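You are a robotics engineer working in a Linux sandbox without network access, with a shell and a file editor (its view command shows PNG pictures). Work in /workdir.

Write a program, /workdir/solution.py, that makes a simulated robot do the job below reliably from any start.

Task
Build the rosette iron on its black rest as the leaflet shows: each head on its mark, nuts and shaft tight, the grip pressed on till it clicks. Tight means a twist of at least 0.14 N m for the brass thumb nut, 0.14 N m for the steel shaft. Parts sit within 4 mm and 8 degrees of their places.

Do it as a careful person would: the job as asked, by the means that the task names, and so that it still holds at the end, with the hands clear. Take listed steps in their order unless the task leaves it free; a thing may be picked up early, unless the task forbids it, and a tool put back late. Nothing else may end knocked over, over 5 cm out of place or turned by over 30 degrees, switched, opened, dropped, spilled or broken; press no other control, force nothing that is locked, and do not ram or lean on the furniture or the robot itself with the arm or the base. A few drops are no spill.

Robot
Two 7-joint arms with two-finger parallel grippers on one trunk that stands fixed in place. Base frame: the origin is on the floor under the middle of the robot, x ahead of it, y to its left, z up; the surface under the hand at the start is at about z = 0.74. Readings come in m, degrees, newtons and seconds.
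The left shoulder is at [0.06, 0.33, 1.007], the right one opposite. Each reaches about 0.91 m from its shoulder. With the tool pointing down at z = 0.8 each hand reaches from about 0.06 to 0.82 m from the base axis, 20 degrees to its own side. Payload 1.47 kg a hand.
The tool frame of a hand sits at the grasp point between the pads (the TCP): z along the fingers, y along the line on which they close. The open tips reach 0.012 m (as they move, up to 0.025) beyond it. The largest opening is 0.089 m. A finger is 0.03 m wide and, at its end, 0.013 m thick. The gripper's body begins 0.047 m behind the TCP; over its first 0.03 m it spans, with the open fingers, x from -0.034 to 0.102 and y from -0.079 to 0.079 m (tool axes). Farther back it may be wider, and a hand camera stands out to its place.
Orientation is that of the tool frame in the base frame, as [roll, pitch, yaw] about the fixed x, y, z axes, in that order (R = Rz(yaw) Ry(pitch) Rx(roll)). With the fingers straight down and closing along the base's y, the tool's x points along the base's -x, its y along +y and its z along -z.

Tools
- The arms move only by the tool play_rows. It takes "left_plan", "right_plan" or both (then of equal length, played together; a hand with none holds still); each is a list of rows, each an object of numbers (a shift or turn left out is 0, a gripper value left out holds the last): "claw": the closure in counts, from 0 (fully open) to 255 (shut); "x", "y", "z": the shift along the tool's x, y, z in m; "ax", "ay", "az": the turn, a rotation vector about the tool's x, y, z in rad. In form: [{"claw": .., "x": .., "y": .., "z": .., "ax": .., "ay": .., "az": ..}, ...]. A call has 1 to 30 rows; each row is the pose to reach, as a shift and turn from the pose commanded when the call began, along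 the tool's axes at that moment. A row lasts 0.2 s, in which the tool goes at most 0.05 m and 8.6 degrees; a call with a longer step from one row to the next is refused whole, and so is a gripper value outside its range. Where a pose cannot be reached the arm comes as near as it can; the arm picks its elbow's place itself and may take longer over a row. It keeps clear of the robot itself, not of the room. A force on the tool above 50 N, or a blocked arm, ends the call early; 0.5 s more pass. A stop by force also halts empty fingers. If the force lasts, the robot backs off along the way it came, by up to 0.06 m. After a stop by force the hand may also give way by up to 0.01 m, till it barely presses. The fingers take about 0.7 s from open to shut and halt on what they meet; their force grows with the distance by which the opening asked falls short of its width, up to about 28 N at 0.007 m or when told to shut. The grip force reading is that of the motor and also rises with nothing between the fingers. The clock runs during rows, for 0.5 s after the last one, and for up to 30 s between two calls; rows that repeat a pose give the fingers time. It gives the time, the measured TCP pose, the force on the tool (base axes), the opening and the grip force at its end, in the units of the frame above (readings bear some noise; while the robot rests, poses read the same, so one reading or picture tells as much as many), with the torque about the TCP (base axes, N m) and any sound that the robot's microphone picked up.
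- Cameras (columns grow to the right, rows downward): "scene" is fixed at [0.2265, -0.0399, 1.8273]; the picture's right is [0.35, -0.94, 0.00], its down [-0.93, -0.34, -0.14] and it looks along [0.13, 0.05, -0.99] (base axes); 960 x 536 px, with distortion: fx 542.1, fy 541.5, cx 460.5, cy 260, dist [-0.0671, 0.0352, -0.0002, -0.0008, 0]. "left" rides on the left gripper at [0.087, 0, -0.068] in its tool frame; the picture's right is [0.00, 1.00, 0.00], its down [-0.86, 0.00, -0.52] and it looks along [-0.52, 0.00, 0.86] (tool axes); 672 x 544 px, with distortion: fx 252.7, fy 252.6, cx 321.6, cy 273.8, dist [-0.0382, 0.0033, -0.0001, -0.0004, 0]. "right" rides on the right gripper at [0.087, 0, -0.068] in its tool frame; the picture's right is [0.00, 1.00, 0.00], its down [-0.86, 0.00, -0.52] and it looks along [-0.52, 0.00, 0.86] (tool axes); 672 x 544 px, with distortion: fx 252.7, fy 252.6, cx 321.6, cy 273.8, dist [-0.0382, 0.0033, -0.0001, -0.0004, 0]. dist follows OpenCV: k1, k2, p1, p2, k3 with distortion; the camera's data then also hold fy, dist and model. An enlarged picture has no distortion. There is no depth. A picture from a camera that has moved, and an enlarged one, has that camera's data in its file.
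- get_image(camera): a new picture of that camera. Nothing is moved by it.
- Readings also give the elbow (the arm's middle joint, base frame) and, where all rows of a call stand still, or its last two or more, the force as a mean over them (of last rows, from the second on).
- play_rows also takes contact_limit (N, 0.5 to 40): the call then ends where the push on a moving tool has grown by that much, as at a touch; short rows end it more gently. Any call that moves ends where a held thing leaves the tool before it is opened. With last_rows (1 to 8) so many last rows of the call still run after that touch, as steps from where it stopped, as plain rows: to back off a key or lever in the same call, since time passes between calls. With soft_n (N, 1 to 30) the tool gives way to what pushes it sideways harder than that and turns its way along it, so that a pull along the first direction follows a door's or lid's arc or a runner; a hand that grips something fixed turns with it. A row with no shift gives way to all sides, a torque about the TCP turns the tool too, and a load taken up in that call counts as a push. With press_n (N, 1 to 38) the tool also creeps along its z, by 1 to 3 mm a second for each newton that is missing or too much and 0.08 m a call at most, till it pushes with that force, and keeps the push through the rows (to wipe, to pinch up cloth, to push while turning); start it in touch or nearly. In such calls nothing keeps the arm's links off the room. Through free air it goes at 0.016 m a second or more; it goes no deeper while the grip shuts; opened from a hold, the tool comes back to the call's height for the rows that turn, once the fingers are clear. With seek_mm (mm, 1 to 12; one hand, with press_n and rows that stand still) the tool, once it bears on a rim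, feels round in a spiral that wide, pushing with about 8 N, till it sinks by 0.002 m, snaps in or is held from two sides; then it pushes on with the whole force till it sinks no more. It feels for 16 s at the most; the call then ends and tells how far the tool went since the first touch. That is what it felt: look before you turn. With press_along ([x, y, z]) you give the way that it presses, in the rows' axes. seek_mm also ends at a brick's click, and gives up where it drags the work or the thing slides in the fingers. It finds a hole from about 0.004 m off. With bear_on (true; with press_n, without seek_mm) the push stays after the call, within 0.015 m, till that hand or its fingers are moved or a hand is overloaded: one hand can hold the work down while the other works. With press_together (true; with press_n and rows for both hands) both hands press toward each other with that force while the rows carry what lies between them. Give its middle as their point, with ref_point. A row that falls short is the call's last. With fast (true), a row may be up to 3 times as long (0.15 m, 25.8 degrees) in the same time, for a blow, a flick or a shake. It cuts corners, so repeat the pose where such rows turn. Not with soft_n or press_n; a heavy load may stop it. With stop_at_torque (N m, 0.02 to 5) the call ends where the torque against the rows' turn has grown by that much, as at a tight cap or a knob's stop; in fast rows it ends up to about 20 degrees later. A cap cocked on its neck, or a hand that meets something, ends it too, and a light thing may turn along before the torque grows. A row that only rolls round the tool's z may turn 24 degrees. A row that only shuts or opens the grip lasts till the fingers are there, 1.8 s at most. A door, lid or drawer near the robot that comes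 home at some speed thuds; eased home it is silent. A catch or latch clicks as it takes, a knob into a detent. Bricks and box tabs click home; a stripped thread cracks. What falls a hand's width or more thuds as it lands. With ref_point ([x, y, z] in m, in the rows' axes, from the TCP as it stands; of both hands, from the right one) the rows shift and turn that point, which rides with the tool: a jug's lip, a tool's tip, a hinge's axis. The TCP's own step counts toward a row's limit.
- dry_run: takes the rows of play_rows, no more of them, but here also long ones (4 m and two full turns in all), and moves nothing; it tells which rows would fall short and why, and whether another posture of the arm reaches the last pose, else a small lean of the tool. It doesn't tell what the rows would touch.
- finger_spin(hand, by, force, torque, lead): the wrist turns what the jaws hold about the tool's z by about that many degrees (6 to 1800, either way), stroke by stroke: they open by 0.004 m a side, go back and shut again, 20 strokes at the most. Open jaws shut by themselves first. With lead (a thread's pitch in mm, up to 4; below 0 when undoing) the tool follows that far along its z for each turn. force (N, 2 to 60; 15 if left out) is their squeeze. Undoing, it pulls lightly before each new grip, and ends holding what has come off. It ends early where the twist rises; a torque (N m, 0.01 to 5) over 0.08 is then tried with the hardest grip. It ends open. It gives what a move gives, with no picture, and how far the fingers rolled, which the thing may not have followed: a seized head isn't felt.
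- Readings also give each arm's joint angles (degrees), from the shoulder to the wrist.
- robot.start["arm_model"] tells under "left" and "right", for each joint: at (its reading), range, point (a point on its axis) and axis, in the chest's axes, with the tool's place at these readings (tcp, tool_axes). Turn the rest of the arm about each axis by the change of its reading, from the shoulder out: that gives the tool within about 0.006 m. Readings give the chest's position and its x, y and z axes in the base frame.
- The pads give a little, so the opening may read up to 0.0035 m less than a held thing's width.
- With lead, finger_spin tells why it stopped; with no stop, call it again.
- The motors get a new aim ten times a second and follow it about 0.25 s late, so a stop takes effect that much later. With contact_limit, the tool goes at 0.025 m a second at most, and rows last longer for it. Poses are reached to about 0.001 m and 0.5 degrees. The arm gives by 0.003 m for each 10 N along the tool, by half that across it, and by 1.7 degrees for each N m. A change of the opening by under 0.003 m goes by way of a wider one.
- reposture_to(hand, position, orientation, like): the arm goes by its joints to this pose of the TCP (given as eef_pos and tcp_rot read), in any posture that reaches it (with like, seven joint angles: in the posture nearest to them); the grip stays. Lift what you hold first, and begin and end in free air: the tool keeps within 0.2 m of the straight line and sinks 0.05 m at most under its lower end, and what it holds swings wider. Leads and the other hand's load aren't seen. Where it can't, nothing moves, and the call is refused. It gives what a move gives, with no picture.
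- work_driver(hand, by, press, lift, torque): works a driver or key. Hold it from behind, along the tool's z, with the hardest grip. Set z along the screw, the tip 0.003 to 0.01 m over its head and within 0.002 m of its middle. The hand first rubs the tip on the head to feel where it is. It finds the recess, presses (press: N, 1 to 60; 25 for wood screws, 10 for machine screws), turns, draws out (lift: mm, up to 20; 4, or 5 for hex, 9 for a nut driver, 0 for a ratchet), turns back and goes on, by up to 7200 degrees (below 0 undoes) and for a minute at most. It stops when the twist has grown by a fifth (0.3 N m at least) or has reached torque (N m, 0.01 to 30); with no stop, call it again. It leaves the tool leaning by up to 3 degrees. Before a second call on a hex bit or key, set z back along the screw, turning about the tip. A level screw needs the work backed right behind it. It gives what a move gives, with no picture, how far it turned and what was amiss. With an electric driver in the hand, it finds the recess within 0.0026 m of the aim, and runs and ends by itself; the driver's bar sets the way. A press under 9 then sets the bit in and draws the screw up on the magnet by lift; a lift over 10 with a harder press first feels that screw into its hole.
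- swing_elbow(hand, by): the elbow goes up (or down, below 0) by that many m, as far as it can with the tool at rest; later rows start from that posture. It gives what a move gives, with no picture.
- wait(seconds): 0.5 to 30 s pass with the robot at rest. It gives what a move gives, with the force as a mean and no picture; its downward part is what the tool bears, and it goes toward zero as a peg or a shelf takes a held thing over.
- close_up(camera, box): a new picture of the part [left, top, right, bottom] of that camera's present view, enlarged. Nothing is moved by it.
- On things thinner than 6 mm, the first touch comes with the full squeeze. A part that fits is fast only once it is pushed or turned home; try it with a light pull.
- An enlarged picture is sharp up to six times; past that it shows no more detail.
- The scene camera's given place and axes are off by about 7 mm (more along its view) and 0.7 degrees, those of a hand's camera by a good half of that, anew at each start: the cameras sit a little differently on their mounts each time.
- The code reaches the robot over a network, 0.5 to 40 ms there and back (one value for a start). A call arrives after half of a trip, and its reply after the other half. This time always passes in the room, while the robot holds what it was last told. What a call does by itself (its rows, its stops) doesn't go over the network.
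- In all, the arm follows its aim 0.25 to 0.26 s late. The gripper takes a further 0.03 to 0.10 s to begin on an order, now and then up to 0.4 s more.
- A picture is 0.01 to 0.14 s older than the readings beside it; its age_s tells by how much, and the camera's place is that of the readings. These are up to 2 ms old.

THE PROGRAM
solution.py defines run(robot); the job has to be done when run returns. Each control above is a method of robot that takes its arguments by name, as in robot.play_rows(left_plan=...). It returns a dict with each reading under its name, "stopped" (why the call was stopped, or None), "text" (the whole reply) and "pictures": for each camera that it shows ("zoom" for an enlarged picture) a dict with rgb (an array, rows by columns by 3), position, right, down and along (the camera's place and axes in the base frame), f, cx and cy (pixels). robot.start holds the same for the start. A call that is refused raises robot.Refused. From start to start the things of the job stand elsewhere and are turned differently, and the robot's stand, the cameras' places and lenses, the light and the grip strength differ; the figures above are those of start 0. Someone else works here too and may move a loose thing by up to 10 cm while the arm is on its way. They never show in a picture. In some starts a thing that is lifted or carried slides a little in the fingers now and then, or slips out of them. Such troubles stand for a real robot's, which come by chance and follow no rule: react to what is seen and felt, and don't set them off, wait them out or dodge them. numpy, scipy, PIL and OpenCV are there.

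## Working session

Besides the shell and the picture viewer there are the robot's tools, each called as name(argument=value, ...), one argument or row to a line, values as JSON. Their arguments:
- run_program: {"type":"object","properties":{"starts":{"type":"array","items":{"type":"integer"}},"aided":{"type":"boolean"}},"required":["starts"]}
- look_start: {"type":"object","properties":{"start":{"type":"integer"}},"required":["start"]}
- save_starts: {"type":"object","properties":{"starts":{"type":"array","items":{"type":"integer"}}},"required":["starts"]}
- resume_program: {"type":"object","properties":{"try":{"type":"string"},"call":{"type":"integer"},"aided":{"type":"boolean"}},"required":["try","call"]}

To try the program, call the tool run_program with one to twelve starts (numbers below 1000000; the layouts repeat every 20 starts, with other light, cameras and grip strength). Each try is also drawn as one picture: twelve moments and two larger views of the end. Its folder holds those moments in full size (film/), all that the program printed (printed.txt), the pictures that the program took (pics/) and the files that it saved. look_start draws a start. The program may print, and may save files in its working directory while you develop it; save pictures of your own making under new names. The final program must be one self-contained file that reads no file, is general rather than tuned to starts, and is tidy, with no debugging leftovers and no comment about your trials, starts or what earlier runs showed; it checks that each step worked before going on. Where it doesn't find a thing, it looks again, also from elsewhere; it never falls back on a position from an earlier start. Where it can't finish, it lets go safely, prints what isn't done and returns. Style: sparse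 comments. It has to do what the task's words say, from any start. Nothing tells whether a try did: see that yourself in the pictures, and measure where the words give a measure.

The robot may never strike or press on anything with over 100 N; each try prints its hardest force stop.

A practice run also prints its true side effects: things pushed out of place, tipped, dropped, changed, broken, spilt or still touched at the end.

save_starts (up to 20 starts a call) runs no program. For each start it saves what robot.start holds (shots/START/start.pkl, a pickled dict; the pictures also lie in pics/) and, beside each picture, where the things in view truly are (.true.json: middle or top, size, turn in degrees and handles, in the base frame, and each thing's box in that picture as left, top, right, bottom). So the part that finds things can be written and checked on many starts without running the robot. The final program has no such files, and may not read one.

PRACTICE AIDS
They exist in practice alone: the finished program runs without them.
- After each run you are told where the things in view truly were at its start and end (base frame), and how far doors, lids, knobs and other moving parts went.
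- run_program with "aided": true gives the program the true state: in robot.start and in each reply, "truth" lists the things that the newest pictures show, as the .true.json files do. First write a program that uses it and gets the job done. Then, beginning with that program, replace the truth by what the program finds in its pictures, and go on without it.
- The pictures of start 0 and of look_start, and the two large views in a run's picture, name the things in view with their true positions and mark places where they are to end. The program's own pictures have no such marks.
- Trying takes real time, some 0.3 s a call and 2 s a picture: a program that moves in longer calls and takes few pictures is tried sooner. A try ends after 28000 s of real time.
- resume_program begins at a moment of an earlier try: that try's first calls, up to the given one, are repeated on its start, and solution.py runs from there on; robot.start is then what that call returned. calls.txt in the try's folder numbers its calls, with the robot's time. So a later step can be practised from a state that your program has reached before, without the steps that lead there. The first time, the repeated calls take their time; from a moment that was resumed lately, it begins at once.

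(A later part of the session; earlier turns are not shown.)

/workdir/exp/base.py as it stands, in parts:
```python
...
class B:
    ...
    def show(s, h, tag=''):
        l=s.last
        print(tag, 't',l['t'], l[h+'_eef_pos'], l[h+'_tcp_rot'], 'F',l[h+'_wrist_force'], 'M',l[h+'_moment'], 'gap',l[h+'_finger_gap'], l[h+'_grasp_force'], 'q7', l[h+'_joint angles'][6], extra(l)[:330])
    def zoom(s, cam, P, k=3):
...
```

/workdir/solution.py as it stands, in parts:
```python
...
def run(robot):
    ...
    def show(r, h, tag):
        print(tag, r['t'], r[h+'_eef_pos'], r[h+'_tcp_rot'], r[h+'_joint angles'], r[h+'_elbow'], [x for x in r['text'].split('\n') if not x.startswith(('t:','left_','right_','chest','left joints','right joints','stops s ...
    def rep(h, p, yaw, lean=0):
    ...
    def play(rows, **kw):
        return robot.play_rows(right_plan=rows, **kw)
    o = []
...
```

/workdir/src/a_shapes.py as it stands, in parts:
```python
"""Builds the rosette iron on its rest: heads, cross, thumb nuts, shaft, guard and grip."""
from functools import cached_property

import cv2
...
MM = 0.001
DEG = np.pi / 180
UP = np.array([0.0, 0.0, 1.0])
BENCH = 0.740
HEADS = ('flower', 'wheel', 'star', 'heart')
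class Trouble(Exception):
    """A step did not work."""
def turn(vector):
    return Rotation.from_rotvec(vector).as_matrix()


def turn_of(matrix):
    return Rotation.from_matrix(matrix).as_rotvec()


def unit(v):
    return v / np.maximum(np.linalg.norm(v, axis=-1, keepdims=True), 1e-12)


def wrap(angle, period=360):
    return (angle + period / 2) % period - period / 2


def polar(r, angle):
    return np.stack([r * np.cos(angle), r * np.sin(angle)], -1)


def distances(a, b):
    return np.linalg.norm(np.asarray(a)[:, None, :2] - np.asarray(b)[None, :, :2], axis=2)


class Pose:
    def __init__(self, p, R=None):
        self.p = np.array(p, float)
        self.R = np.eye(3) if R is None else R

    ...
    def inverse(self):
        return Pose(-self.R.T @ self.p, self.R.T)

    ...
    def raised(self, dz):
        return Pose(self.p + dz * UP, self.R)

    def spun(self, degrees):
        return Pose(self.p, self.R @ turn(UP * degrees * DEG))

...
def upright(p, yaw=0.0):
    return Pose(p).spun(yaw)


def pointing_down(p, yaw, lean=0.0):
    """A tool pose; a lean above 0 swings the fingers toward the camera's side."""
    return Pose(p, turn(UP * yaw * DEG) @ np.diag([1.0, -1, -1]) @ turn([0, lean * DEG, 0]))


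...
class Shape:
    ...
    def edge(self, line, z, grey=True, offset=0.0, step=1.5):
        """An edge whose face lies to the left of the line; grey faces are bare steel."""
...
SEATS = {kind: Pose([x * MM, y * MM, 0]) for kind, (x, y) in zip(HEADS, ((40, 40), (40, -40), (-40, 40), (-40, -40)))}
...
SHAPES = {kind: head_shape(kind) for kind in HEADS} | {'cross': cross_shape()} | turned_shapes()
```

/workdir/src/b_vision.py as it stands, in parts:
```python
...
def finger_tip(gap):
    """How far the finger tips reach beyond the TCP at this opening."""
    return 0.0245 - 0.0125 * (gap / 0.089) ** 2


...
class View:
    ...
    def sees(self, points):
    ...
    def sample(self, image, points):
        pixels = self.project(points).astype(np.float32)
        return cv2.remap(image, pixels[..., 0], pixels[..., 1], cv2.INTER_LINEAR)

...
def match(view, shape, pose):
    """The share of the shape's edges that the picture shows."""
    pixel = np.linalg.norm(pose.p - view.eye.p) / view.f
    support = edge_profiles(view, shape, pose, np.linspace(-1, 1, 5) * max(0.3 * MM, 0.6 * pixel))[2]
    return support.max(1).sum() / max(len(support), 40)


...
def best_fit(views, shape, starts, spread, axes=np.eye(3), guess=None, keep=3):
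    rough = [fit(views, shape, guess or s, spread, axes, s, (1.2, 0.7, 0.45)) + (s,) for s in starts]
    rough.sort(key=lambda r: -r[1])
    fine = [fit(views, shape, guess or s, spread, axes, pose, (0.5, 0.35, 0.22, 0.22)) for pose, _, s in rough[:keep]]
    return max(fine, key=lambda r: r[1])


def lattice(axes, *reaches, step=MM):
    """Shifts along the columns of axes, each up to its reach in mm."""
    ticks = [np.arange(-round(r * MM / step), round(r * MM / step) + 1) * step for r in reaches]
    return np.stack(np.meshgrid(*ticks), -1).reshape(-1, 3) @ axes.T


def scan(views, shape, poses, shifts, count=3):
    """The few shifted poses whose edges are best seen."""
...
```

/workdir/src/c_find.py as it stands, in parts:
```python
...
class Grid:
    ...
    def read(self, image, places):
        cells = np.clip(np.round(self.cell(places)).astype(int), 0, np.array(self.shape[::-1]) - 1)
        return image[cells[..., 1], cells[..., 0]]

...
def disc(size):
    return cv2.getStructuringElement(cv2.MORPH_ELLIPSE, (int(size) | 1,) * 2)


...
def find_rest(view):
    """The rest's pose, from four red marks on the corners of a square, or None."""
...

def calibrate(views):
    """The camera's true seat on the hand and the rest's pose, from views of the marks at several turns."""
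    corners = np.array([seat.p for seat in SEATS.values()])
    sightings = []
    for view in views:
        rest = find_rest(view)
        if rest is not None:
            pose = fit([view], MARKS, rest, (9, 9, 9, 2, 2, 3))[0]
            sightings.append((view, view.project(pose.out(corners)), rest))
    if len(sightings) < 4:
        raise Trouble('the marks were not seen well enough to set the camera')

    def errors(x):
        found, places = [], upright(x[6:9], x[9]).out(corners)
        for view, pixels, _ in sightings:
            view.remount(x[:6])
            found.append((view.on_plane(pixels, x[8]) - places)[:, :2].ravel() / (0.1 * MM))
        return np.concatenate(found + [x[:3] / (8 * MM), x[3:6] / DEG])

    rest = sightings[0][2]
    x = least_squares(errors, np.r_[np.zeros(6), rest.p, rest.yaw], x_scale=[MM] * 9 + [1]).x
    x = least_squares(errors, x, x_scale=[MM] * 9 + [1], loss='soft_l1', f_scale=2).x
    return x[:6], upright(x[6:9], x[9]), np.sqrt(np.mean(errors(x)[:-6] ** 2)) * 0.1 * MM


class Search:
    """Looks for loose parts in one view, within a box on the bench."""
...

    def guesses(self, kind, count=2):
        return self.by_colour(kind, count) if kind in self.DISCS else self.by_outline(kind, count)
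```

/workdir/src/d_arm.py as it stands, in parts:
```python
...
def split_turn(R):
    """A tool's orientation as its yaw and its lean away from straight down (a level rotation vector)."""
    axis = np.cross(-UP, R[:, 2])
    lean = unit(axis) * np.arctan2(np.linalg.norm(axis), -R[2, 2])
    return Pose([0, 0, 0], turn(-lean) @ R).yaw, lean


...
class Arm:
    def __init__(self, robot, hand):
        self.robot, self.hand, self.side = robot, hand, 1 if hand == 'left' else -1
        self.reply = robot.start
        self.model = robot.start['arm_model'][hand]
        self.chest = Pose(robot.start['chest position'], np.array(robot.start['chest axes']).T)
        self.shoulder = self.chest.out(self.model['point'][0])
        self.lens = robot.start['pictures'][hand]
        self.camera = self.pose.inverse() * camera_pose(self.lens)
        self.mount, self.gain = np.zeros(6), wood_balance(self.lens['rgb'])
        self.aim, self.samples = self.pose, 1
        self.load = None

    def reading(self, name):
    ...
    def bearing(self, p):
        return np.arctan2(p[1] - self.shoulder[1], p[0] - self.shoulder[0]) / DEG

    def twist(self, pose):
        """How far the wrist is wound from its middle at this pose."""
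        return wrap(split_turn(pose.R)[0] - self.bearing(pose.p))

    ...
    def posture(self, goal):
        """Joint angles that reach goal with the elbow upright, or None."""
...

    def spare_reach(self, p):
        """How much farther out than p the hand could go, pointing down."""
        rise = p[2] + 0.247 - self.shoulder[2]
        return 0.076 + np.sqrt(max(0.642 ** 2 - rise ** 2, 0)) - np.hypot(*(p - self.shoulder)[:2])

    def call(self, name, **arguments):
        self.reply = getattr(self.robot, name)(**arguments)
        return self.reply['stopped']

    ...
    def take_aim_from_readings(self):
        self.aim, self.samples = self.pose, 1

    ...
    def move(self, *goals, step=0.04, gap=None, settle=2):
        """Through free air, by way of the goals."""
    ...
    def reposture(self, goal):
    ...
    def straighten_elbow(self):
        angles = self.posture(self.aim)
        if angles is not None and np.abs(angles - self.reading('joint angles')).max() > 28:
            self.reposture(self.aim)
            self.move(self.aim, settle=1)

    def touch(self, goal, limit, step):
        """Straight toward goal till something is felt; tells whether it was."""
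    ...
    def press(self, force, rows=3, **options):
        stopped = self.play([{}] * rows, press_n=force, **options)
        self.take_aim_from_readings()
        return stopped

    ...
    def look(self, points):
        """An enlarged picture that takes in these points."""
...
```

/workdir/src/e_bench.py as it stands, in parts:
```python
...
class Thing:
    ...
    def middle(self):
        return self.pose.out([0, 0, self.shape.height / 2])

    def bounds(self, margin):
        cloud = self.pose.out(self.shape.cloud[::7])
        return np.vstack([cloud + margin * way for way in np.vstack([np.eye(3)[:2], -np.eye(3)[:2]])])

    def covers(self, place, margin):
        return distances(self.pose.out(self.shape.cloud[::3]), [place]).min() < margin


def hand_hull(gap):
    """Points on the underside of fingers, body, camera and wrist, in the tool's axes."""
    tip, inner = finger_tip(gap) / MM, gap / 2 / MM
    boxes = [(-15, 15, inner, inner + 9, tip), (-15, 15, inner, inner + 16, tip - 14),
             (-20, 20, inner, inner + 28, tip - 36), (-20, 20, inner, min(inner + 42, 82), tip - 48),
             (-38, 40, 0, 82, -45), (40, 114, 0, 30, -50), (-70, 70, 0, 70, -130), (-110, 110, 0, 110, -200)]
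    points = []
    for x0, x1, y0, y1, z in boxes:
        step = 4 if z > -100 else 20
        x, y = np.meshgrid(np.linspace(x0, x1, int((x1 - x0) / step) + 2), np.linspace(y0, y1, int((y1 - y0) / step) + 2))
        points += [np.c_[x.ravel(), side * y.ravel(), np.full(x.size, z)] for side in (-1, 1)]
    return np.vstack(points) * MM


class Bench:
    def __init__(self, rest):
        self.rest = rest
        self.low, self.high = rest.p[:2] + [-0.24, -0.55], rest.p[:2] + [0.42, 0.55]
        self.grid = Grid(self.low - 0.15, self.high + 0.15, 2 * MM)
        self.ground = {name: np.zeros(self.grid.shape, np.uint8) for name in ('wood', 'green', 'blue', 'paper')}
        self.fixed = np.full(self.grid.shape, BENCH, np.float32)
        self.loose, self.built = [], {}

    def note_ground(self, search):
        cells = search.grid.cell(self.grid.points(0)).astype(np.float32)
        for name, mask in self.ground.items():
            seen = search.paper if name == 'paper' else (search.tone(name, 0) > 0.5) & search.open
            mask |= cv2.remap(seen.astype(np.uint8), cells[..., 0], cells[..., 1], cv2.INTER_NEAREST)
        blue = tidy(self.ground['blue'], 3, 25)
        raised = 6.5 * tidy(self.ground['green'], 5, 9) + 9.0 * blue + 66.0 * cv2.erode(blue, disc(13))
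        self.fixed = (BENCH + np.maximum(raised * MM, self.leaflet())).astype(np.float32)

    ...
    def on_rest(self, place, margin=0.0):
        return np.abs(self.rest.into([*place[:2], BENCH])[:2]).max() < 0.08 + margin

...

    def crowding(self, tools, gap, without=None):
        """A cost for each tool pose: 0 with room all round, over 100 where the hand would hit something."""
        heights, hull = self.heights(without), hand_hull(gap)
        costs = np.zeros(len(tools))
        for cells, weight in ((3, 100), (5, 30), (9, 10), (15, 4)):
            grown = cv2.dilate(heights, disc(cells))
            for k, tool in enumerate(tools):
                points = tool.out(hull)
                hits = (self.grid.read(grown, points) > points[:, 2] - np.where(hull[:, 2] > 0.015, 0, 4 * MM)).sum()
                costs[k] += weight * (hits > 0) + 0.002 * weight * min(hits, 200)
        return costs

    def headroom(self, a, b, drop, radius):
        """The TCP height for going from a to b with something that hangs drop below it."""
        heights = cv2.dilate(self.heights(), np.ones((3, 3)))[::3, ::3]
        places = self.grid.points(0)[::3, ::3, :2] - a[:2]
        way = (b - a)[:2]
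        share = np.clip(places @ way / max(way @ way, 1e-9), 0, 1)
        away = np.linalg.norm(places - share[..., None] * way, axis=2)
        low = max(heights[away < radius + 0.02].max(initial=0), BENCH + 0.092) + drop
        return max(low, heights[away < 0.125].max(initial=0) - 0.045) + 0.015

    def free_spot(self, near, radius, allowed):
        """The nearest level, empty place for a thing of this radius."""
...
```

View /workdir/v/a.png

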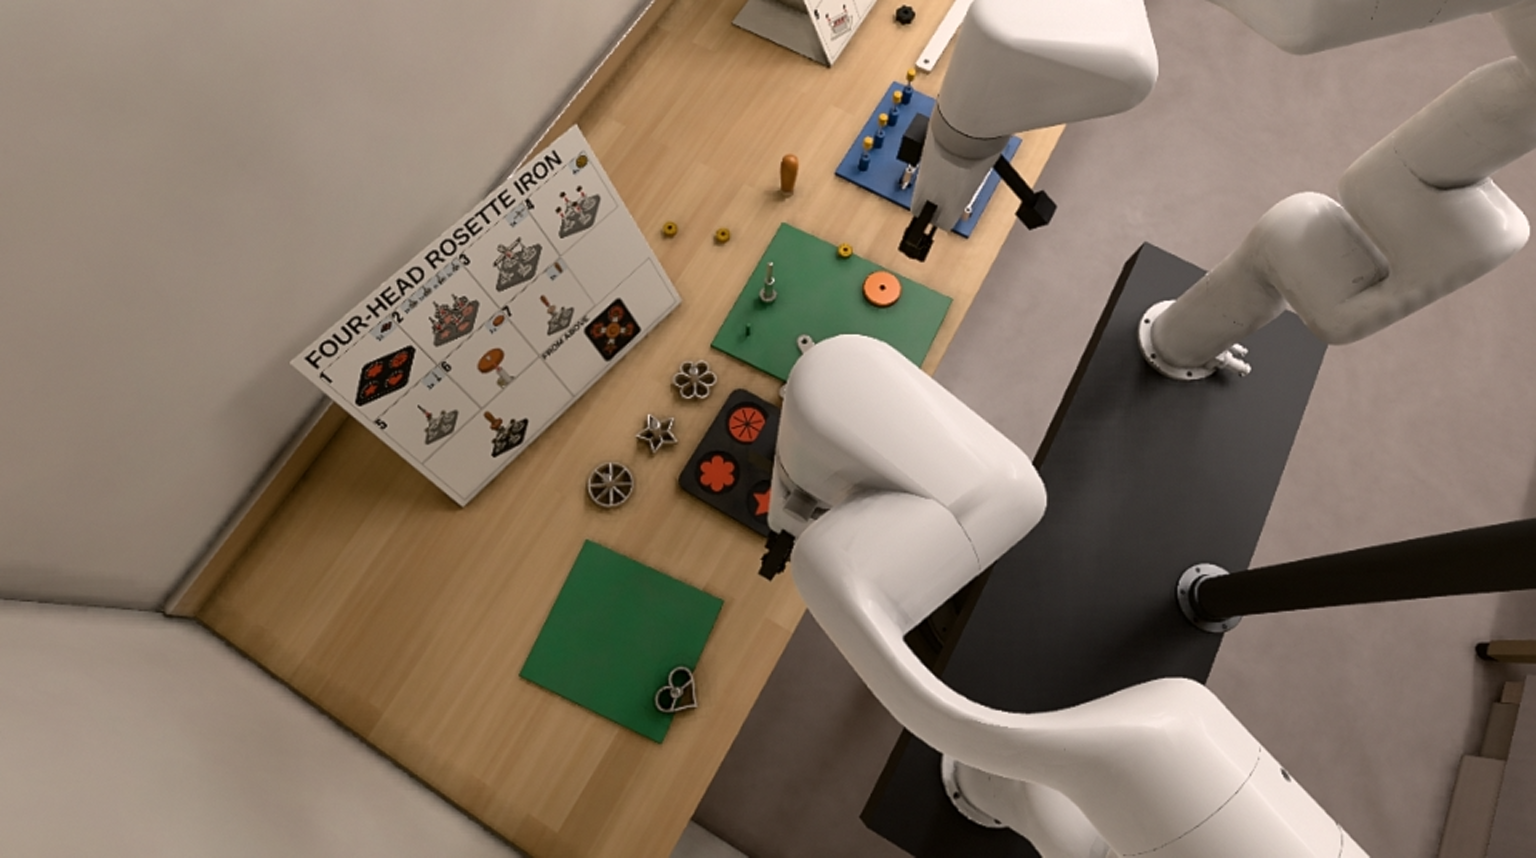

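```bash
cd /workdir; python3 - <<'E'
import re
def sub(f,a,b):
    s=open(f).read(); assert s.count(a)==1,(f,a,s.count(a)); open(f,'w').write(s.replace(a,b))
sub('src/a_shapes.py','from functools import cached_property\n','from collections import namedtuple\nfrom functools import cached_property\nfrom itertools import product\n')
sub('src/d_arm.py','''    def spare_reach(self, p):
        """How much farther out than p the hand could go, pointing down."""
        rise = p[2] + 0.247 - self.shoulder[2]
        return 0.076 + np.sqrt(max(0.642 ** 2 - rise ** 2, 0)) - np.hypot(*(p - self.shoulder)[:2])
''','''    def spare_reach(self, tool):
        """How much farther the arm could stretch at this pose."""
        along = tool.R[:, 2]
        outward = unit(np.cross(np.cross(tool.p - self.shoulder, UP), along))
        return 0.642 - np.linalg.norm(tool.p - 0.247 * along + 0.076 * outward - self.shoulder)
''')
sub('src/d_arm.py','''        self.load = None
''','''        self.load = self.rest = self.home = None
''')
s=open('src/e_bench.py').read()
a=s.index('def hand_hull'); b=s.index('class Bench')
s=s[:a]+'''def hand_hull(gap, shut):
    """Points on the underside of the closing fingers, the body, camera and wrist, in the tool's axes."""
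    tip, inner, outer = finger_tip(shut) / MM, shut / 2 / MM, gap / 2 / MM
    boxes = [(-15, 15, inner, outer + 9, tip), (-15, 15, inner, outer + 16, tip - 14),
             (-20, 20, inner, outer + 28, tip - 36), (-20, 20, inner, min(outer + 42, 82), tip - 48),
             (-38, 40, 0, 82, -45), (40, 114, 0, 30, -50), (-70, 70, 0, 70, -130), (-110, 110, 0, 110, -200)]
    points = []
    for x0, x1, y0, y1, z in boxes:
        step = 4 if z > -100 else 20
        x, y = np.meshgrid(*(np.linspace(a, b, int((b - a) / step) + 2) for a, b in ((x0, x1), (y0, y1))))
        points += [np.c_[x.ravel(), side * y.ravel(), np.full(x.size, z)] for side in (-1, 1)]
    return np.vstack(points) * MM


'''+s[b:]
a=s.index('    def crowding'); b=s.index('    def headroom')
s=s[:a]+'''    def crowding(self, hull, without=None):
        """A cost of tool poses: 0 with room all round, over 100 where the hand would hit something."""
        heights = self.heights(without)
        heights[self.grid.points(0)[..., 1] > self.high[1] - 0.02] = 2
        grown = np.dstack([cv2.dilate(heights, disc(cells)) for cells in (3, 5, 9, 15)])
        margin = np.where(hull[:, 2] > 0.015, MM, 4 * MM)

        def cost(tool):
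            points = tool.out(hull)
            hits = (self.grid.read(grown, points) > (points[:, 2] - margin)[:, None]).sum(0)
            return ((hits > 0) + 0.002 * np.minimum(hits, 200)) @ [100, 30, 10, 4]
        return cost

'''+s[b:]
s=s.replace("raised = 6.5 * tidy","raised = 5.5 * tidy")
open('src/e_bench.py','w').write(s)
E
cat > src/f_cell.py <<'E'


# ---------------------------------------------------------------- looking round

# how many, least match, then in mm: height of the pinch, reach of the tips beyond it, opening before, width
Part = namedtuple('Part', 'count least pinch depth opening width')
PARTS = {'cross': Part(1, 0.35, 11, 4.7, 40, 20)} | {kind: Part(1, 0.38, 32, 12, 36, 12) for kind in HEADS} | {
    'guard': Part(1, 0.36, 5, 2.8, 76, 56), 'grip': Part(1, 0.29, 58, 18, 48, 27),
    'shaft': Part(1, 0.32, 47, 9.3, 36, 13), 'nut': Part(4, 0.24, 6, 3.4, 36, 21)}


class Cell:
    """The two arms, and what they have seen of the bench."""

    def __init__(self, robot):
        self.robot = robot
        self.arms = [Arm(robot, hand) for hand in ('left', 'right')]
        self.bench = None

    def set_up(self):
        for arm in self.arms:
            arm.reposture(pointing_down([0.44, arm.pose.p[1] + 0.08 * arm.side, 1.04], 90 * arm.side))
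        self.bench = Bench(self.spot_rest())
        for arm, away in zip(self.arms, (0.34, -0.48)):
            arm.home = pointing_down([0.42, self.bench.rest.p[1] + away, 1.04], 0)
        for arm in self.arms[::-1]:
            self.take_turn(arm)
            self.set_camera(arm)
            self.survey(arm)
        self.bench.rest = self.arms[0].rest

    def spot_rest(self):
        for shift in (0, -0.06, 0.12):
            for arm in self.arms:
                arm.move(Pose(arm.aim.p + [shift, 0, 0], arm.aim.R))
                rest = find_rest(arm.look(arm.aim.out(lattice(np.eye(3), 300, 300, 0, step=0.3) + [-0.1, 0, 0.3])))
                if rest is not None:
                    return rest
        raise Trouble('the rest was not found')

    def set_camera(self, arm):
        rest, views = self.bench.rest, []
        yaw = arm.bearing(rest.p)
        corners = rest.out(lattice(np.eye(3), 80, 80, 0, step=0.08))
        for swing, lean, ahead, aside, height in ((-80, 0, 0, 0, 0.13), (-40, 0, 0, 0.1, 0.2), (0, 0, -0.07, 0, 0.26),
                                                  (0, 22, -0.03, 0, 0.17), (40, 0, 0, -0.1, 0.2), (80, 0, 0, 0, 0.13)):
            tool = pointing_down(rest.p + height * UP, yaw - swing * arm.side, lean)
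            tool = Pose(tool.out([ahead, -aside * arm.side, 0]), tool.R)
            while arm.spare_reach(tool) < 0.02:
                tool.p -= 0.01 * unit((tool.p - arm.shoulder) * [1, 1, 0])
            self.travel(arm, tool, gap=0.088)
            views.append(arm.look(corners))
        arm.mount, arm.rest, _ = calibrate(views)

    def survey(self, arm, shift=0.0, swing=0):
        for dx, dy in ((0, 0.09), (0.2, 0.09), (0.2, 0.33), (0, 0.33)):
            place = self.bench.rest.p + [dx - 0.04 + shift, (dy + shift) * arm.side, 0]
            self.take_stock(self.look_over(arm, place, 0.35, swing - 60 * arm.side))

    def take_turn(self, arm):
        """Gets the other arm out of the way."""
        other = self.arms[arm is self.arms[0]]
        if np.linalg.norm(other.aim.p - other.home.p) > 0.01:
            self.travel(other, other.home)
        arm.straighten_elbow()

    def travel(self, arm, goal, gap=None):
        """Up, across and down."""
        drop, radius = 0.025, 0.06
        if arm.load:
            drop = max(drop, *((tool.p - (tool * arm.load.pose).out(arm.load.shape.cloud))[:, 2].max()
                               for tool in (arm.aim, goal)))
        z = self.bench.headroom(arm.aim.p, goal.p, drop, radius)
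        arm.move(*(pose.raised(z - pose.p[2]) for pose in (arm.aim, goal) if pose.p[2] < z - MM), goal, gap=gap)

    def choose(self, arm, options, hull, without=None):
        """The best of (cost, tool pose) that is in reach and has room."""
        crowding, best = self.bench.crowding(hull, without), (100, None)
        for cost, tool in sorted(options, key=lambda option: option[0]):
            if cost >= best[0]:
                break
            if abs(arm.twist(tool)) < 155 and arm.spare_reach(tool) > 0.008:
                cost += crowding(tool)
                if cost < best[0] and arm.posture(tool) is not None:
                    best = cost, tool
        if best[1] is None:
            raise Trouble(f'the {arm.hand} hand has no room or reach there')
        return best[1]

    def look_over(self, arm, place, distance, yaw):
        """A wide picture from above, with the hand near this yaw."""
        back = Pose(np.array([0.17 * distance, 0, -distance]) - arm.camera.p)
        options = [(abs(swing) / 40 + abs(lean) / 4, pointing_down(place, yaw + swing, lean) * back)
                   for swing, lean in product(range(-180, 180, 20), (0, 12, 24, -12))]
        options = [(cost + 80 * max(0.3 - distances([tool.p], [arm.shoulder])[0, 0], 0), tool) for cost, tool in options]
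        tool = self.choose(arm, options, hand_hull(0.089, 0.02))
        self.travel(arm, tool)
        return arm.look((tool * back.inverse()).out(lattice(np.diag([0.8, 1, 1]), 100, 100, 0, step=0.1) * distance / 0.23))

    def take_stock(self, view):
        """Brings the list of loose parts up to date with a picture."""
        bench = self.bench
        search = Search(view, bench.low, bench.high)
        bench.note_ground(search)
        for thing in [t for t in bench.loose if view.sees(t.bounds(4 * MM)).all()]:
            pose = fit([view], thing.shape, thing.pose, (2, 2, 0.7, 1.5, 1.5, 3))[0]
            thing.pose, thing.score = pose, search.belief(thing.kind, pose)
            if thing.score < 1:
                bench.loose.remove(thing)
        for kind in PARTS:
            if sum(thing.kind == kind for thing in bench.built.values()) < PARTS[kind].count:
                for guess in search.guesses(kind, 2 + 2 * (kind in ('shaft', 'grip')) + 4 * (kind == 'nut')):
                    self.consider(search, Thing(kind, guess))

    def consider(self, search, thing):
        rivals = [other for other in self.bench.loose if other.covers(thing.middle, 4 * MM)]
        if self.bench.on_rest(thing.middle) or any(r.score > 1.25 or r.kind == thing.kind for r in rivals):
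            return
        starts = scan([search.view], thing.shape, [thing.pose], lattice(np.eye(3), 6, 6, 0), 2)
        thing.pose = best_fit([search.view], thing.shape, starts, (6, 6, 3, 5, 5, 6), keep=1)[0]
        thing.score = search.belief(thing.kind, thing.pose)
        if search.view.sees(thing.bounds(0)).mean() > 0.9 and thing.score > max([1] + [r.score for r in rivals]):
            self.bench.loose = [other for other in self.bench.loose if other not in rivals] + [thing]

    def candidates(self, kind):
        """The loose parts of this kind; it looks again if it knows of none."""
        for shift, swing in ((0.0, 90), (0.06, 30), (-0.03, -40), (None, None)):
            for arm in self.arms[::1 if kind in HEADS else -1]:
                found = [thing for thing in self.bench.loose if thing.kind == kind]
                if found:
                    return found
                if shift is not None:
                    self.take_turn(arm)
                    self.survey(arm, shift, swing * arm.side)
        raise Trouble(f'the {kind} was not found')
E
cat > src/g_hands.py <<'E'


# ---------------------------------------------------------------- handling parts

def grasp(kind, yaw, lean=0, shift=0, lift=0):
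    """The tool's pose in the frame of the part that it is to hold."""
    part = PARTS[kind]
    back = (part.depth - lift) * MM - finger_tip(part.width * MM)
    return pointing_down(UP * part.pinch * MM, yaw, lean) * Pose([shift * MM, 0, back])


def levelled(pose):
    return upright(pose.p, pose.yaw)


def askew(hold):
    return 180 - hold.tilt


class Handler(Cell):
    def fetch(self, kind, seat):
        """Takes a part of this kind, square in a hand that reaches the seat."""
        for _ in range(4):
            arm, thing = min(product(self.arms, self.candidates(kind)), key=lambda pair: self.effort(*pair, seat))
            self.take_turn(arm)
            self.pick(arm, thing, seat)
            if askew(arm.load.pose) < 8 and self.spare(arm, seat.p) > 0:
                return arm
            self.set_down(arm, seat)
        raise Trouble(f'the {kind} could not be taken square')

    def spare(self, arm, place):
        """The arm's reach to spare over a place, less a safe distance from the other hand."""
        other = self.arms[arm is self.arms[0]]
        reach = arm.spare_reach(pointing_down(place + 0.12 * UP, 0))
        return min(reach - 0.015, arm.side * (place[1] - other.home.p[1]) - 0.27)

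    def effort(self, arm, thing, seat):
        here, there = self.spare(arm, thing.pose.p), self.spare(arm, seat.p)
        parked = np.linalg.norm(arm.aim.p - arm.home.p) < 0.01
        return (2 * (here < 0) - 20 * min(here, 0) + (there < 0) - 3 * min(here, there, 0.08) + 0.1 * parked
                + 0.4 * (thing.pose.tilt > 20) + len(thing.blocked) - 0.5 * min(thing.score, 1.5))

    def plan_grasp(self, arm, thing, seat):
        kind, part, pose = thing.kind, PARTS[thing.kind], thing.pose
        uphill = np.arctan2(pose.R[2, 1], pose.R[2, 0]) / DEG
        yaws = np.arange(0, 360, 90) if kind == 'cross' else np.arange(0, 360, 15) + (uphill if pose.tilt > 15 else 0)
        hull = hand_hull(part.opening * MM, part.width * MM)
        floor = pose.out(thing.shape.cloud)[:, 2].min() + MM
        options = []
        for yaw, lean in product(yaws, (0, -12, -24, *range(12, 97, 12))):
            tool = pose * grasp(kind, yaw, lean)
            if tool.tilt < 150:
                continue
            cost = abs(lean) / 3 + 12 * (lean != 0) + (180 - tool.tilt) / 5
            cost += abs(arm.twist(tool)) / 100 + abs(arm.twist(tool) - arm.twist(arm.aim)) / 80
            cost += 25 * sum(abs(wrap(split_turn(tool.R)[0] - yaw_hit, 180)) < 25 for yaw_hit in thing.blocked)
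            if thing.shape.period == 360:
                cost += 60 * (abs(arm.twist(seat * grasp(kind, yaw))) > 140)
            for shift, lift in product((0, -4, 4, -8, 8), (0, 2)):
                tool = pose * grasp(kind, yaw, lean, shift, lift)
                if tool.out(hull[hull[:, 2] > 0.015])[:, 2].min() > floor:
                    options.append((cost + 1.5 * abs(shift) + 4 * lift, tool))
        return self.choose(arm, options, hull, thing)

    def short_of(self, tool, thing):
        """The pose from which the fingers go in."""
        top = max(thing.pose.out(thing.shape.cloud)[:, 2].max() + 0.01, BENCH + 0.05)
        lowest = tool.out([[-0.015, 0, 0.024], [0.015, 0, 0.024]])[:, 2].min()
        return tool * Pose([0, 0, (top - lowest) / tool.R[2, 2]])

    def measure(self, views, thing):
        """Fits a loose part to two views; a nut may lean or stand on edge."""
        shape = thing.shape
        starts = [thing.pose] + scan(views, shape, [thing.pose], lattice(np.eye(3), 3, 3, 5), 2)
        pose, score = best_fit(views, shape, starts, (4, 4, 4, 6, 6, 6), keep=2)
        if thing.kind == 'nut' and score < 0.4:
            tipped = [turn(np.r_[polar(tilt * DEG, way * DEG), 0])
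                      for tilt, last in ((25, 360), (45, 360), (90, 180)) for way in range(0, last, 30)]
            tipped = [Pose([*thing.middle[:2], BENCH + 0.012], R) * Pose([0, 0, -0.006]) for R in tipped]
            starts = scan(views, shape, tipped, lattice(np.eye(3), 6, 6, 6, step=1.5 * MM), 8)
            other, other_score = best_fit(views, shape, starts, (4, 4, 4, 12, 12, 12))
            if other_score > score + 0.03:
                pose, score = other, other_score
        flat = pose.tilt < (8 if thing.kind == 'nut' else 2)
        if flat:
            pose, score = fit(views, shape, levelled(pose), (2, 2, 2, 0.01, 0.01, 3), blurs=(0.5, 0.35, 0.22))
        return pose, score

    def pick(self, arm, thing, seat):
        part = PARTS[thing.kind]
        tool = self.plan_grasp(arm, thing, seat)
        wide = self.look_over(arm, thing.middle, 0.27, split_turn(tool.R)[0])
        self.take_stock(wide)
        if thing not in self.bench.loose:
            raise Trouble(f'the {thing.kind} is not where it was')
        self.travel(arm, self.short_of(self.plan_grasp(arm, thing, seat), thing), gap=part.opening * MM)
        pose, score = self.measure([wide, arm.look(thing.bounds(0.01))], thing)
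        if score < 0.85 * part.least:
            self.bench.loose.remove(thing)
            self.take_stock(self.look_over(arm, thing.middle, 0.33, split_turn(arm.aim.R)[0]))
            raise Trouble(f'the {thing.kind} is not where it was')
        thing.pose = pose
        tool = self.plan_grasp(arm, thing, seat)
        above = self.short_of(tool, thing)
        if np.linalg.norm(turn_of(above.R @ arm.aim.R.T)) > 20 * DEG:
            self.travel(arm, above)
        else:
            arm.move(above, settle=1)
        if arm.touch(tool, 4, 4 * MM) and np.linalg.norm(arm.pose.p - tool.p) > 1.5 * MM:
            thing.blocked.append(split_turn(tool.R)[0])
            arm.move(above, step=0.02)
            raise Trouble(f'the fingers met something beside the {thing.kind}')
        arm.grip()
        if abs(arm.gap - part.width * MM) > 3.5 * MM:
            arm.grip(part.opening * MM)
            arm.move(above, step=0.02)
            raise Trouble(f'the fingers missed the {thing.kind}')
        hold = arm.pose.inverse() * thing.pose
        hold = Pose(hold.p, turn([np.arcsin(hold.R[1, 2]) * -np.sign(hold.R[2, 2]) * -1, 0, 0]) @ hold.R)
        hold.p[1] = 0
        self.bench.loose.remove(thing)
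        arm.load = Thing(thing.kind, hold)

    def placing(self, arm, seat):
        """The seat, turned by the part's symmetry to suit the wrist."""
        hold, width = arm.load.pose, PARTS[arm.load.kind].width * MM
        tools = [seat.spun(yaw) * hold.inverse() for yaw in range(0, 360, arm.load.shape.period or 15)]
        options = [(abs(arm.twist(tool)) / 100 + abs(arm.twist(tool) - arm.twist(arm.aim)) / 80, tool) for tool in tools]
        return self.choose(arm, options, hand_hull(width + 0.012, width)) * hold

    def present(self, arm, seat, height, around):
        """Brings the load over its seat and takes a picture of both."""
        self.travel(arm, (seat * arm.load.pose.inverse()).raised(height))
        held = Thing(arm.load.kind, arm.pose * arm.load.pose)
        view = arm.look(np.vstack([held.bounds(4 * MM), around]))
        self.check_hold(arm, view)
        return view

    def check_hold(self, arm, view):
        """Finds how the load lies in the fingers; it may have slid."""
        load, axes = arm.load, view.tool.R
        guess = view.tool * load.pose
        pose, score = fit([view], load.shape, guess, (0.8, 0.3, 0.4, 0.5, 1, 2), axes)
        load.pose, load.score = view.tool.inverse() * pose, score

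    def insert(self, arm, seat, entry, slack):
        """Lowers the load, which may first meet its mate entry above the seat, to within slack of it."""
        hold, nudge = arm.load.pose, np.zeros(3)
        for _ in range(3):
            tool = Pose(seat.p + nudge, seat.R) * hold.inverse()
            arm.move(tool.raised(entry + 3 * MM), step=0.02, settle=1)
            arm.touch(tool.raised(-2.5 * MM), 3, 2 * MM)
            off = (arm.pose * hold).p - seat.p
            if off[2] < slack:
                return
            nudge -= off * [0.7, 0.7, 0]
        arm.press(8, seek_mm=4)
        if (arm.pose * hold).p[2] - seat.p[2] > slack:
            arm.move(arm.aim.raised(entry + 0.01), step=0.01)
            raise Trouble(f'the {arm.load.kind} did not go home')

    def release(self, arm):
        """Lets go and rises clear of the part."""
        thing = Thing(arm.load.kind, arm.pose * arm.load.pose)
        arm.grip(PARTS[thing.kind].width * MM + 0.012)
        arm.load = None
        arm.move(self.short_of(arm.aim, thing) * Pose([0, 0, -0.015]), step=0.025)
        return thing

    def set_down(self, arm, seat):
        """Stands the load on a free place from where it can be taken to the seat."""
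        load = arm.load
        takers = [other for other in self.arms if self.spare(other, seat.p) > 0]

        def allowed(place):
            far = distances([place], [arm.shoulder])[0, 0] > 0.33
            return far and self.spare(arm, place) > 0.01 and any(self.spare(other, place) > 0.01 for other in takers)

        spot = self.bench.free_spot(arm.aim.p, load.shape.reach, allowed)
        lean = -np.arctan2(-load.pose.R[0, 2], -load.pose.R[2, 2]) / DEG
        if load.shape.height < 0.04 and abs(lean) > 28:
            lean = np.sign(lean) * max(abs(lean) - 42, 0)
        tool = pointing_down(spot, arm.bearing(spot), lean)
        cloud = (tool * load.pose).out(load.shape.cloud)
        tool.p += spot - [*(tool * load.pose).p[:2], cloud[:, 2].min()]
        self.travel(arm, tool.raised(0.02))
        arm.touch(tool.raised(-0.008), 3, 2 * MM)
        thing = self.release(arm)
        thing.pose = levelled(Pose([*thing.middle[:2], spot[2]], thing.pose.R))
        self.bench.loose.append(thing)
E
cat > src/h_job.py <<'E'


# ---------------------------------------------------------------- the leaflet's steps

SHOULDER, CROSS_TOP, HUB_TOP, GUARD_SEAT = 0.046, 0.004, 0.018, 0.0555


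class Job(Handler):
    def locate(self, view, name, spread=(1, 1, 0.2, 0.2, 0.2, 2)):
        """Refreshes the pose of a part that is already built in."""
        thing = self.bench.built[name]
        pose, score = fit([view], thing.shape, thing.pose, spread, blurs=(1.0, 0.6, 0.35, 0.22))
        if score > 0.6 * PARTS[thing.kind].least:
            thing.pose = pose
        return thing.pose

    def seat_head(self, kind):
        arm = self.fetch(kind, self.bench.rest * SEATS[kind])
        seat = self.placing(arm, arm.rest * SEATS[kind])
        self.present(arm, seat, 0.025, Thing(kind, seat).bounds(0))
        self.insert(arm, seat, 4 * MM, 1.8 * MM)
        head = self.release(arm)
        view = arm.look(head.bounds(5 * MM))
        head.pose, score = fit([view], head.shape, head.pose, (1.5, 1.5, 0.7, 2, 2, 4))
        off = seat.inverse() * head.pose
        if score < 0.3 or np.linalg.norm(off.p) > 1.8 * MM or off.tilt > 2.5 or abs(off.yaw) > 3:
            self.bench.loose.append(head)
            raise Trouble(f'the {kind} head is not on its mark')
        head.pose = upright([*head.pose.p[:2], seat.p[2]], head.pose.yaw)
        self.bench.built[kind] = head

    def cross_seat(self):
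        studs = np.array([self.bench.built[kind].pose.p for kind in HEADS])
        spokes = studs - studs.mean(0)
        yaw = np.angle(((spokes[:, 0] + 1j * spokes[:, 1]) ** 4).sum() * -1) / 4 / DEG
        return upright(studs.mean(0) + SHOULDER * UP, yaw)

    def lay_cross(self):
        arm = self.fetch('cross', self.cross_seat())
        seat = self.placing(arm, self.cross_seat())
        view = self.present(arm, seat, 0.045, np.vstack([self.bench.built[kind].bounds(0) for kind in HEADS]))
        for kind in HEADS:
            self.locate(view, kind)
        seat = self.placing(arm, self.cross_seat())
        self.insert(arm, seat, 20 * MM, 2 * MM)
        cross = self.bench.built['cross'] = self.release(arm)
        cross.pose = seat
        self.locate(arm.look(cross.bounds(5 * MM)), 'cross')

    def screw_nut(self, kind):
        def seat():
            return upright(self.bench.built[kind].pose.p + (SHOULDER + CROSS_TOP) * UP)
        arm = self.fetch('nut', seat())
        view = self.present(arm, self.placing(arm, seat()), 0.05, self.bench.built[kind].bounds(0))
        self.locate(view, kind)
        self.insert(arm, self.placing(arm, seat()), 16 * MM, 12 * MM)
        self.screw(arm, seat(), 1.0, f'{kind} nut')
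        self.locate(arm.look(self.bench.built[kind].bounds(5 * MM)), kind, (1, 1, 0.2, 0.2, 0.2, 8))

    def screw(self, arm, seat, pitch, name):
        kind = arm.load.kind
        z = (arm.pose * arm.load.pose).p[2]
        arm.grip(PARTS[kind].width * MM + 0.008)
        arm.load = None
        arm.move(Pose([*seat.p[:2], z]) * grasp(kind, split_turn(arm.aim.R)[0]), step=0.005)
        for _ in range(3):
            arm.call('finger_spin', hand=arm.hand, by=1800, lead=pitch, torque=0.2)
            arm.take_aim_from_readings()
            if 'stopped' in arm.reply['text']:
                break
        thing = self.bench.built[name] = Thing(kind, seat)
        arm.move(self.short_of(arm.aim, thing) * Pose([0, 0, -0.015]), step=0.025)

    def screw_shaft(self):
        def seat():
            return upright(self.bench.built['cross'].pose.p + HUB_TOP * UP)
        arm = self.fetch('shaft', seat())
        view = self.present(arm, self.placing(arm, seat()), 0.03, self.bench.built['cross'].bounds(0))
        self.locate(view, 'cross')
        self.insert(arm, self.placing(arm, seat()), 12 * MM, 8 * MM)
        self.screw(arm, seat(), 1.25, 'shaft')
        self.locate(arm.look(self.bench.built['shaft'].bounds(5 * MM)), 'shaft')

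    def shaft_seat(self, height):
        shaft = self.bench.built['shaft'].pose
        return upright(shaft.out(0.1 * UP) + (height - 0.1) * UP)

    def slide_guard(self):
        arm = self.fetch('guard', self.shaft_seat(GUARD_SEAT))
        seat = self.placing(arm, self.shaft_seat(GUARD_SEAT))
        self.locate(self.present(arm, seat, 0.1, self.bench.built['shaft'].bounds(0)), 'shaft')
        self.insert(arm, self.placing(arm, self.shaft_seat(GUARD_SEAT)), 47 * MM, 2.5 * MM)
        self.bench.built['guard'] = self.release(arm)

    def press_grip(self):
        height = GUARD_SEAT + 0.01
        arm = self.fetch('grip', self.shaft_seat(height))
        seat = self.placing(arm, self.shaft_seat(height))
        self.present(arm, seat, 0.07, self.bench.built['guard'].bounds(0))
        self.insert(arm, self.placing(arm, self.shaft_seat(height)), 37 * MM, 25 * MM)
        for force in (10, 18, 26, 36):
            arm.press(force, rows=8)
            if 'click' in arm.reply['text']:
                break
        grip = self.bench.built['grip'] = self.release(arm)
        arm.look(grip.bounds(0.03))

    def steps(self):
        studs = sorted(HEADS, key=lambda kind: self.spare(self.arms[1], (self.bench.rest * SEATS[kind]).p))
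        return ([(f'the {kind} head', self.seat_head, kind) for kind in HEADS] + [('the cross', self.lay_cross)]
                + [(f'the nut on the {kind} head', self.screw_nut, kind) for kind in studs]
                + [('the shaft', self.screw_shaft), ('the guard', self.slide_guard), ('the grip', self.press_grip)])

    def recover(self):
        for arm in self.arms:
            if arm.load and arm.gap > 3 * MM:
                self.set_down(arm, self.bench.rest)
            arm.load = None

    def persist(self, name, step, *arguments):
        for _ in range(6):
            try:
                self.recover()
                step(*arguments)
                return True
            except (Trouble, self.robot.Refused) as trouble:
                print(f'{name}: {trouble}')
        return False

    def build(self):
        self.set_up()
        steps = self.steps()
        while steps and self.persist(*steps[0]):
            steps.pop(0)
        self.recover()
        for arm in self.arms:
            self.travel(arm, arm.home)
        print('Not done: ' + ', '.join(step[0] for step in steps) if steps else 'The iron is built.')


def run(robot):
    Job(robot).build()
E
python3 - <<'E'
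def sub(f,a,b):
    s=open(f).read(); assert s.count(a)==1,(f,a,s.count(a)); open(f,'w').write(s.replace(a,b))
sub('/workdir/src/c_find.py','''    def guesses(self, kind, count=2):''','''    def belief(self, kind, pose):
        """Above 1 where such a part is taken to lie."""
        belief = match(self.view, SHAPES[kind], pose) / PARTS[kind].least
        if kind == 'nut':
            spots = pose.out([0, 0, 0.006]) + lattice(np.eye(3), 6, 6, 0, step=2 * MM)
            brass = self.view.sample(self.tones['brass'], spots[None]).mean()
            return min(max(belief, brass / 0.27), brass / 0.1)
        return belief

    def guesses(self, kind, count=2):''')
sub('/workdir/src/c_find.py',"np.concatenate(found + [x[:3] / (8 * MM), x[3:6] / DEG])","np.concatenate(found + [x[:3] / (8 * MM), x[3:6] / DEG, [(x[8] - rest.p[2]) / (0.5 * MM)]])")
sub('/workdir/src/c_find.py',"errors(x)[:-6]","errors(x)[:-7]")
sub('/workdir/src/g_hands.py',"turn([np.arcsin(hold.R[1, 2]) * -np.sign(hold.R[2, 2]) * -1, 0, 0]) @ hold.R","turn(np.cross(hold.R[:, 2], unit(hold.R[:, 2] * [1, 0, 1]))) @ hold.R")
E
cat > src/z_dev.py <<'E'


# ================= development only
import pickle, time, traceback, sys
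np.set_printoptions(precision=2, suppress=True, linewidth=200)
class Dev:
    out = None; views = []; t = 0; truth = []; n = 0
def say(*a):
    if Dev.out is None: Dev.out = open('trace.txt', 'w')
    print(f'[{Dev.n} {Dev.t:.0f}]', *a, file=Dev.out, flush=True)
def ps(p): return f'{np.round(p.p * 1000, 1)} yaw {p.yaw:.1f} tilt {p.tilt:.1f}'
class Spy:
    def __init__(s, robot): s.r = robot; s.start = robot.start; s.Refused = robot.Refused
    def __getattr__(s, name):
        def f(**kw):
            r = getattr(s.r, name)(**kw); Dev.n += 1; Dev.t = r.get('t', Dev.t)
            if 'truth' in r and r['truth']: Dev.truth = r['truth']
            h = kw.get('hand') or ('left' if 'left_plan' in kw else 'right' if 'right_plan' in kw else None)
            extra = ' | '.join(x for x in r['text'].split('\n') if not x.startswith(('t:', 'left_', 'right_', 'chest', 'left joints', 'right joints', 'stops so', 'truth')))
            if h and name != 'dry_run':
                o = {k: v for k, v in kw.items() if not k.endswith('_plan') and k not in ('hand', 'like', 'position', 'orientation')}
                say('    ', h[0], name, len(kw.get(h + '_plan', [])), o or '', np.round(np.array(r[h + '_eef_pos']) * 1000, 1), r[h + '_tcp_rot'], 'F', r[h + '_wrist_force'], 'Mz', r[h + '_moment'][2], 'gap', r[h + '_finger_gap'], 'q', np.round(r[h + '_joint angles']).astype(int).tolist(), extra[:330].replace('the force on the tool changed by as much as was asked', 'TOUCH').replace('; the commanded pose now lies on the row\'s line, as far along as the tool', ''))
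            return r
        return f
def hook(cls, name, after=None, before=None):
    old = getattr(cls, name) if isinstance(cls, type) else cls[name]
    def new(*a, **k):
        if before: before(*a, **k)
        r = old(*a, **k)
        if after: after(r, *a, **k)
        return r
    if isinstance(cls, type): setattr(cls, name, new)
    else: cls[name] = new
def truth_of(kind, pose):
    c = pose.out([0, 0, SHAPES[kind].height / 2]); T = [t for t in Dev.truth if kind in t['name']]
    if not T: return ''
    t = min(T, key=lambda t: np.linalg.norm(c - t['centre']))
    return f"ERR {np.round((c - t['centre']) * 1000, 1)} tyaw {wrap(t['yaw'] + 90 - pose.yaw, SHAPES[kind].period or 1e-9):.1f} ttilt {t['tilt']}"
def note_view(v, arm, points):
    v.n = Dev.n
    fr = sys._getframe(2)
    Dev.views.append(dict(n=Dev.n, hand=arm.hand, tag=fr.f_code.co_name, pic={k: x for k, x in v.picture.items() if k != 'rgb'}, tool=(v.tool.p, v.tool.R), gap=v.gap, mount=arm.mount, gain=arm.gain,
        load=arm.load and (arm.load.kind, arm.load.pose.p, arm.load.pose.R), truth=Dev.truth, built={k: (t.kind, t.pose.p, t.pose.R) for k, t in (JOB[0].bench.built if JOB[0].bench else {}).items()},
        loose=[(t.kind, t.pose.p, t.pose.R, t.score) for t in (JOB[0].bench.loose if JOB[0].bench else [])], rest=arm.rest and (arm.rest.p, arm.rest.R)))
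    say('  look', arm.hand, fr.f_code.co_name, 'f', v.f)
    pickle.dump(Dev.views, open('views.pkl', 'wb'))
JOB = []
hook(Arm, 'look', note_view)
hook(Job, '__init__', lambda r, s, robot: JOB.append(s))
hook(globals(), 'calibrate', lambda r, v: say('CAL', r[0][:3] * 1e3, r[0][3:] / DEG, ps(r[1]), 'rms', round(r[2] * 1e3, 3)))
hook(Cell, 'take_stock', lambda r, s, v: say('  stock', ', '.join(f'{t.kind} {t.pose.p[0]:.3f} {t.pose.p[1]:.3f} {t.score:.2f}' for t in s.bench.loose)))
hook(Handler, 'measure', lambda r, s, v, t: say('  measure', t.kind, ps(r[0]), f'score {r[1]:.2f}', truth_of(t.kind, r[0])))
hook(Handler, 'check_hold', lambda r, s, arm, v: say('  hold', arm.load.kind, ps(arm.load.pose), f'score {arm.load.score:.2f}', truth_of(arm.load.kind, v.tool * arm.load.pose)), lambda s, arm, v: say('  prior', ps(arm.load.pose)))
hook(Handler, 'insert', lambda r, s, arm, seat, *a: say('  inserted off', ps(seat.inverse() * arm.pose * arm.load.pose)), lambda s, arm, seat, *a: say('  insert at', ps(seat)))
hook(Job, 'locate', lambda r, s, v, name, *a: say('  locate', name, ps(r), f'score {match(v, s.bench.built[name].shape, r):.2f}', truth_of(s.bench.built[name].kind, r)))
hook(Job, 'persist', lambda r, s, name, *a: (say('DONE' if r else 'FAILED', name, f'cpu {time.process_time():.0f}'), __builtins__['print'](f'{Dev.t:.0f}', 'ok' if r else 'FAILED', name) if not r else None), lambda s, name, *a: say('STEP', name))
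hook(Trouble, '__init__', lambda r, s, *a: say('TROUBLE', *a))
_run = run
def run(robot):
    try:
        _run(Spy(robot))
    except BaseException:
        say(traceback.format_exc()); raise
    finally:
        print('t', Dev.t, 'calls', Dev.n, 'cpu', round(time.process_time()))
E
cat > tools/build.sh <<'E'
#!/bin/bash
# usage: build.sh [final | extra files]
cd /workdir
if [ "$1" = final ]; then cat src/[a-y]_*.py > solution.py; else cat src/[a-y]_*.py src/z_dev.py "$@" > solution.py; fi
python3 -c "
import runpy; runpy.run_path('/workdir/solution.py')" && wc -l solution.py
E
chmod +x tools/build.sh; tools/build.sh; python3 -m pyflakes solution.py 2>&1 | head
```

```text
1420 solution.py
python3.13: No module named pyflakes
```

```bash
cd /workdir; cat > tools/sub.py <<'E'
def sub(f,a,b,n=1):
    f='/workdir/src/'+f
    s=open(f).read(); assert s.count(a)==n,(f,a,s.count(a)); open(f,'w').write(s.replace(a,b))
def between(f,a,b,new):
    f='/workdir/src/'+f
    s=open(f).read(); i=s.index(a); j=s.index(b,i) if b else len(s); open(f,'w').write(s[:i]+new+s[j:])
E
python3 - <<'E'
import sys; sys.path.insert(0,'tools')
from sub import *
sub('d_arm.py','+ 0.076 * outward','- 0.076 * outward')
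sub('g_hands.py','-np.arctan2(-load.pose.R[0, 2], -load.pose.R[2, 2])','np.arctan2(load.pose.R[0, 2], -load.pose.R[2, 2])')
sub('f_cell.py','distance / 0.23','distance / 0.21')
sub('f_cell.py','def survey(self, arm, shift=0.0, swing=0)','def survey(self, arm, shift=0.0, yaw=-80)')
sub('f_cell.py','0.35, swing - 60 * arm.side','0.35, yaw * arm.side')
sub('f_cell.py','for shift, swing in ((0.0, 90), (0.06, 30), (-0.03, -40), (None, None))','for shift, yaw in ((0.0, 80), (0.06, 0), (-0.03, -60), (None, None))')
sub('f_cell.py','self.survey(arm, shift, swing * arm.side)','self.survey(arm, shift, yaw)')
E
tools/build.sh
```

```text
1420 solution.py
```

run_program(
  starts=[22],
  aided=true,
)

```text
start 22: the program ran to its end; ended at 817 s after 188 calls; force stops 0; side effects: none; picture: runs/012_start22/film.png
truly, at the start (base frame, m): star head middle [0.624, 0.121, 0.773], turned 179.0 degrees; heart head middle [0.48, 0.347, 0.778], turned 112.0 degrees; wheel head middle [0.472, 0.196, 0.778], turned -47.0 degrees; flower head middle [0.626, 0.229, 0.773], turned -113.0 degrees; steel cross middle [0.483, -0.293, 0.763], turned -77.0 degrees; copper splash guard middle [0.63, -0.056, 0.745], turned 54.0 degrees; brass thumb nut middle [0.454, 0.116, 0.746], turned -141.0 degrees; brass thumb nut middle [0.527, -0.4, 0.754], turned -41.0 degrees; brass thumb nut middle [0.515, -0.122, 0.746], turned 115.0 degrees; brass thumb nut middle [0.636, -0.358, 0.754], turned -40.0 degrees; steel shaft middle [0.587, -0.256, 0.799], turned -77.0 degrees; wooden grip middle [0.595, 0.034, 0.782], turned -45.0 degrees; green silicone mat middle [0.461, 0.263, 0.742], turned -90.0 degrees; black iron rest middle [0.45, -0.01, 0.746], turned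 -90.0 degrees; green drying board middle [0.492, -0.291, 0.759], turned -77.0 degrees; yellow mould pin middle [0.546, -0.505, 0.78], turned -90.0 degrees
truly, at the end (base frame, m): star head middle [0.41, 0.028, 0.782], turned 172.0 degrees; heart head middle [0.404, -0.049, 0.782], turned -91.0 degrees; wheel head middle [0.49, -0.05, 0.782], turned -106.0 degrees; flower head middle [0.49, 0.03, 0.782], turned 10.0 degrees; steel cross middle [0.449, -0.009, 0.81], turned -91.0 degrees; copper splash guard middle [0.63, -0.056, 0.745], turned 54.0 degrees; brass thumb nut middle [0.49, 0.03, 0.805], turned -93.0 degrees; brass thumb nut middle [0.527, -0.4, 0.754], turned -41.0 degrees; brass thumb nut middle [0.41, 0.031, 0.805], turned 174.0 degrees; brass thumb nut middle [0.49, -0.05, 0.805], turned -49.0 degrees; steel shaft middle [0.587, -0.256, 0.799], turned -77.0 degrees; wooden grip middle [0.595, 0.034, 0.782], turned -45.0 degrees; short mould wall middle [0.472, -0.525, 0.779], turned -90.0 degrees; yellow mould pin middle [0.546, -0.505, 0.78], turned -90.0 degrees; long mould wall middle [0.42, -0.58, 0.779], turned -90.0 degrees; long mould wall middle [0.37, -0.58, 0.779], turned -90.0 degrees
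the nut on the heart head: the right hand has no room or reach there
the nut on the heart head: the right hand has no room or reach there
the nut on the heart head: the right hand has no room or reach there
the nut on the heart head: the right hand has no room or reach there
the nut on the heart head: the right hand has no room or reach there
the nut on the heart head: the right hand has no room or reach there
808 FAILED the nut on the heart head
Not done: the nut on the heart head, the shaft, the guard, the grip
t 817.0 calls 188 cpu 74
```

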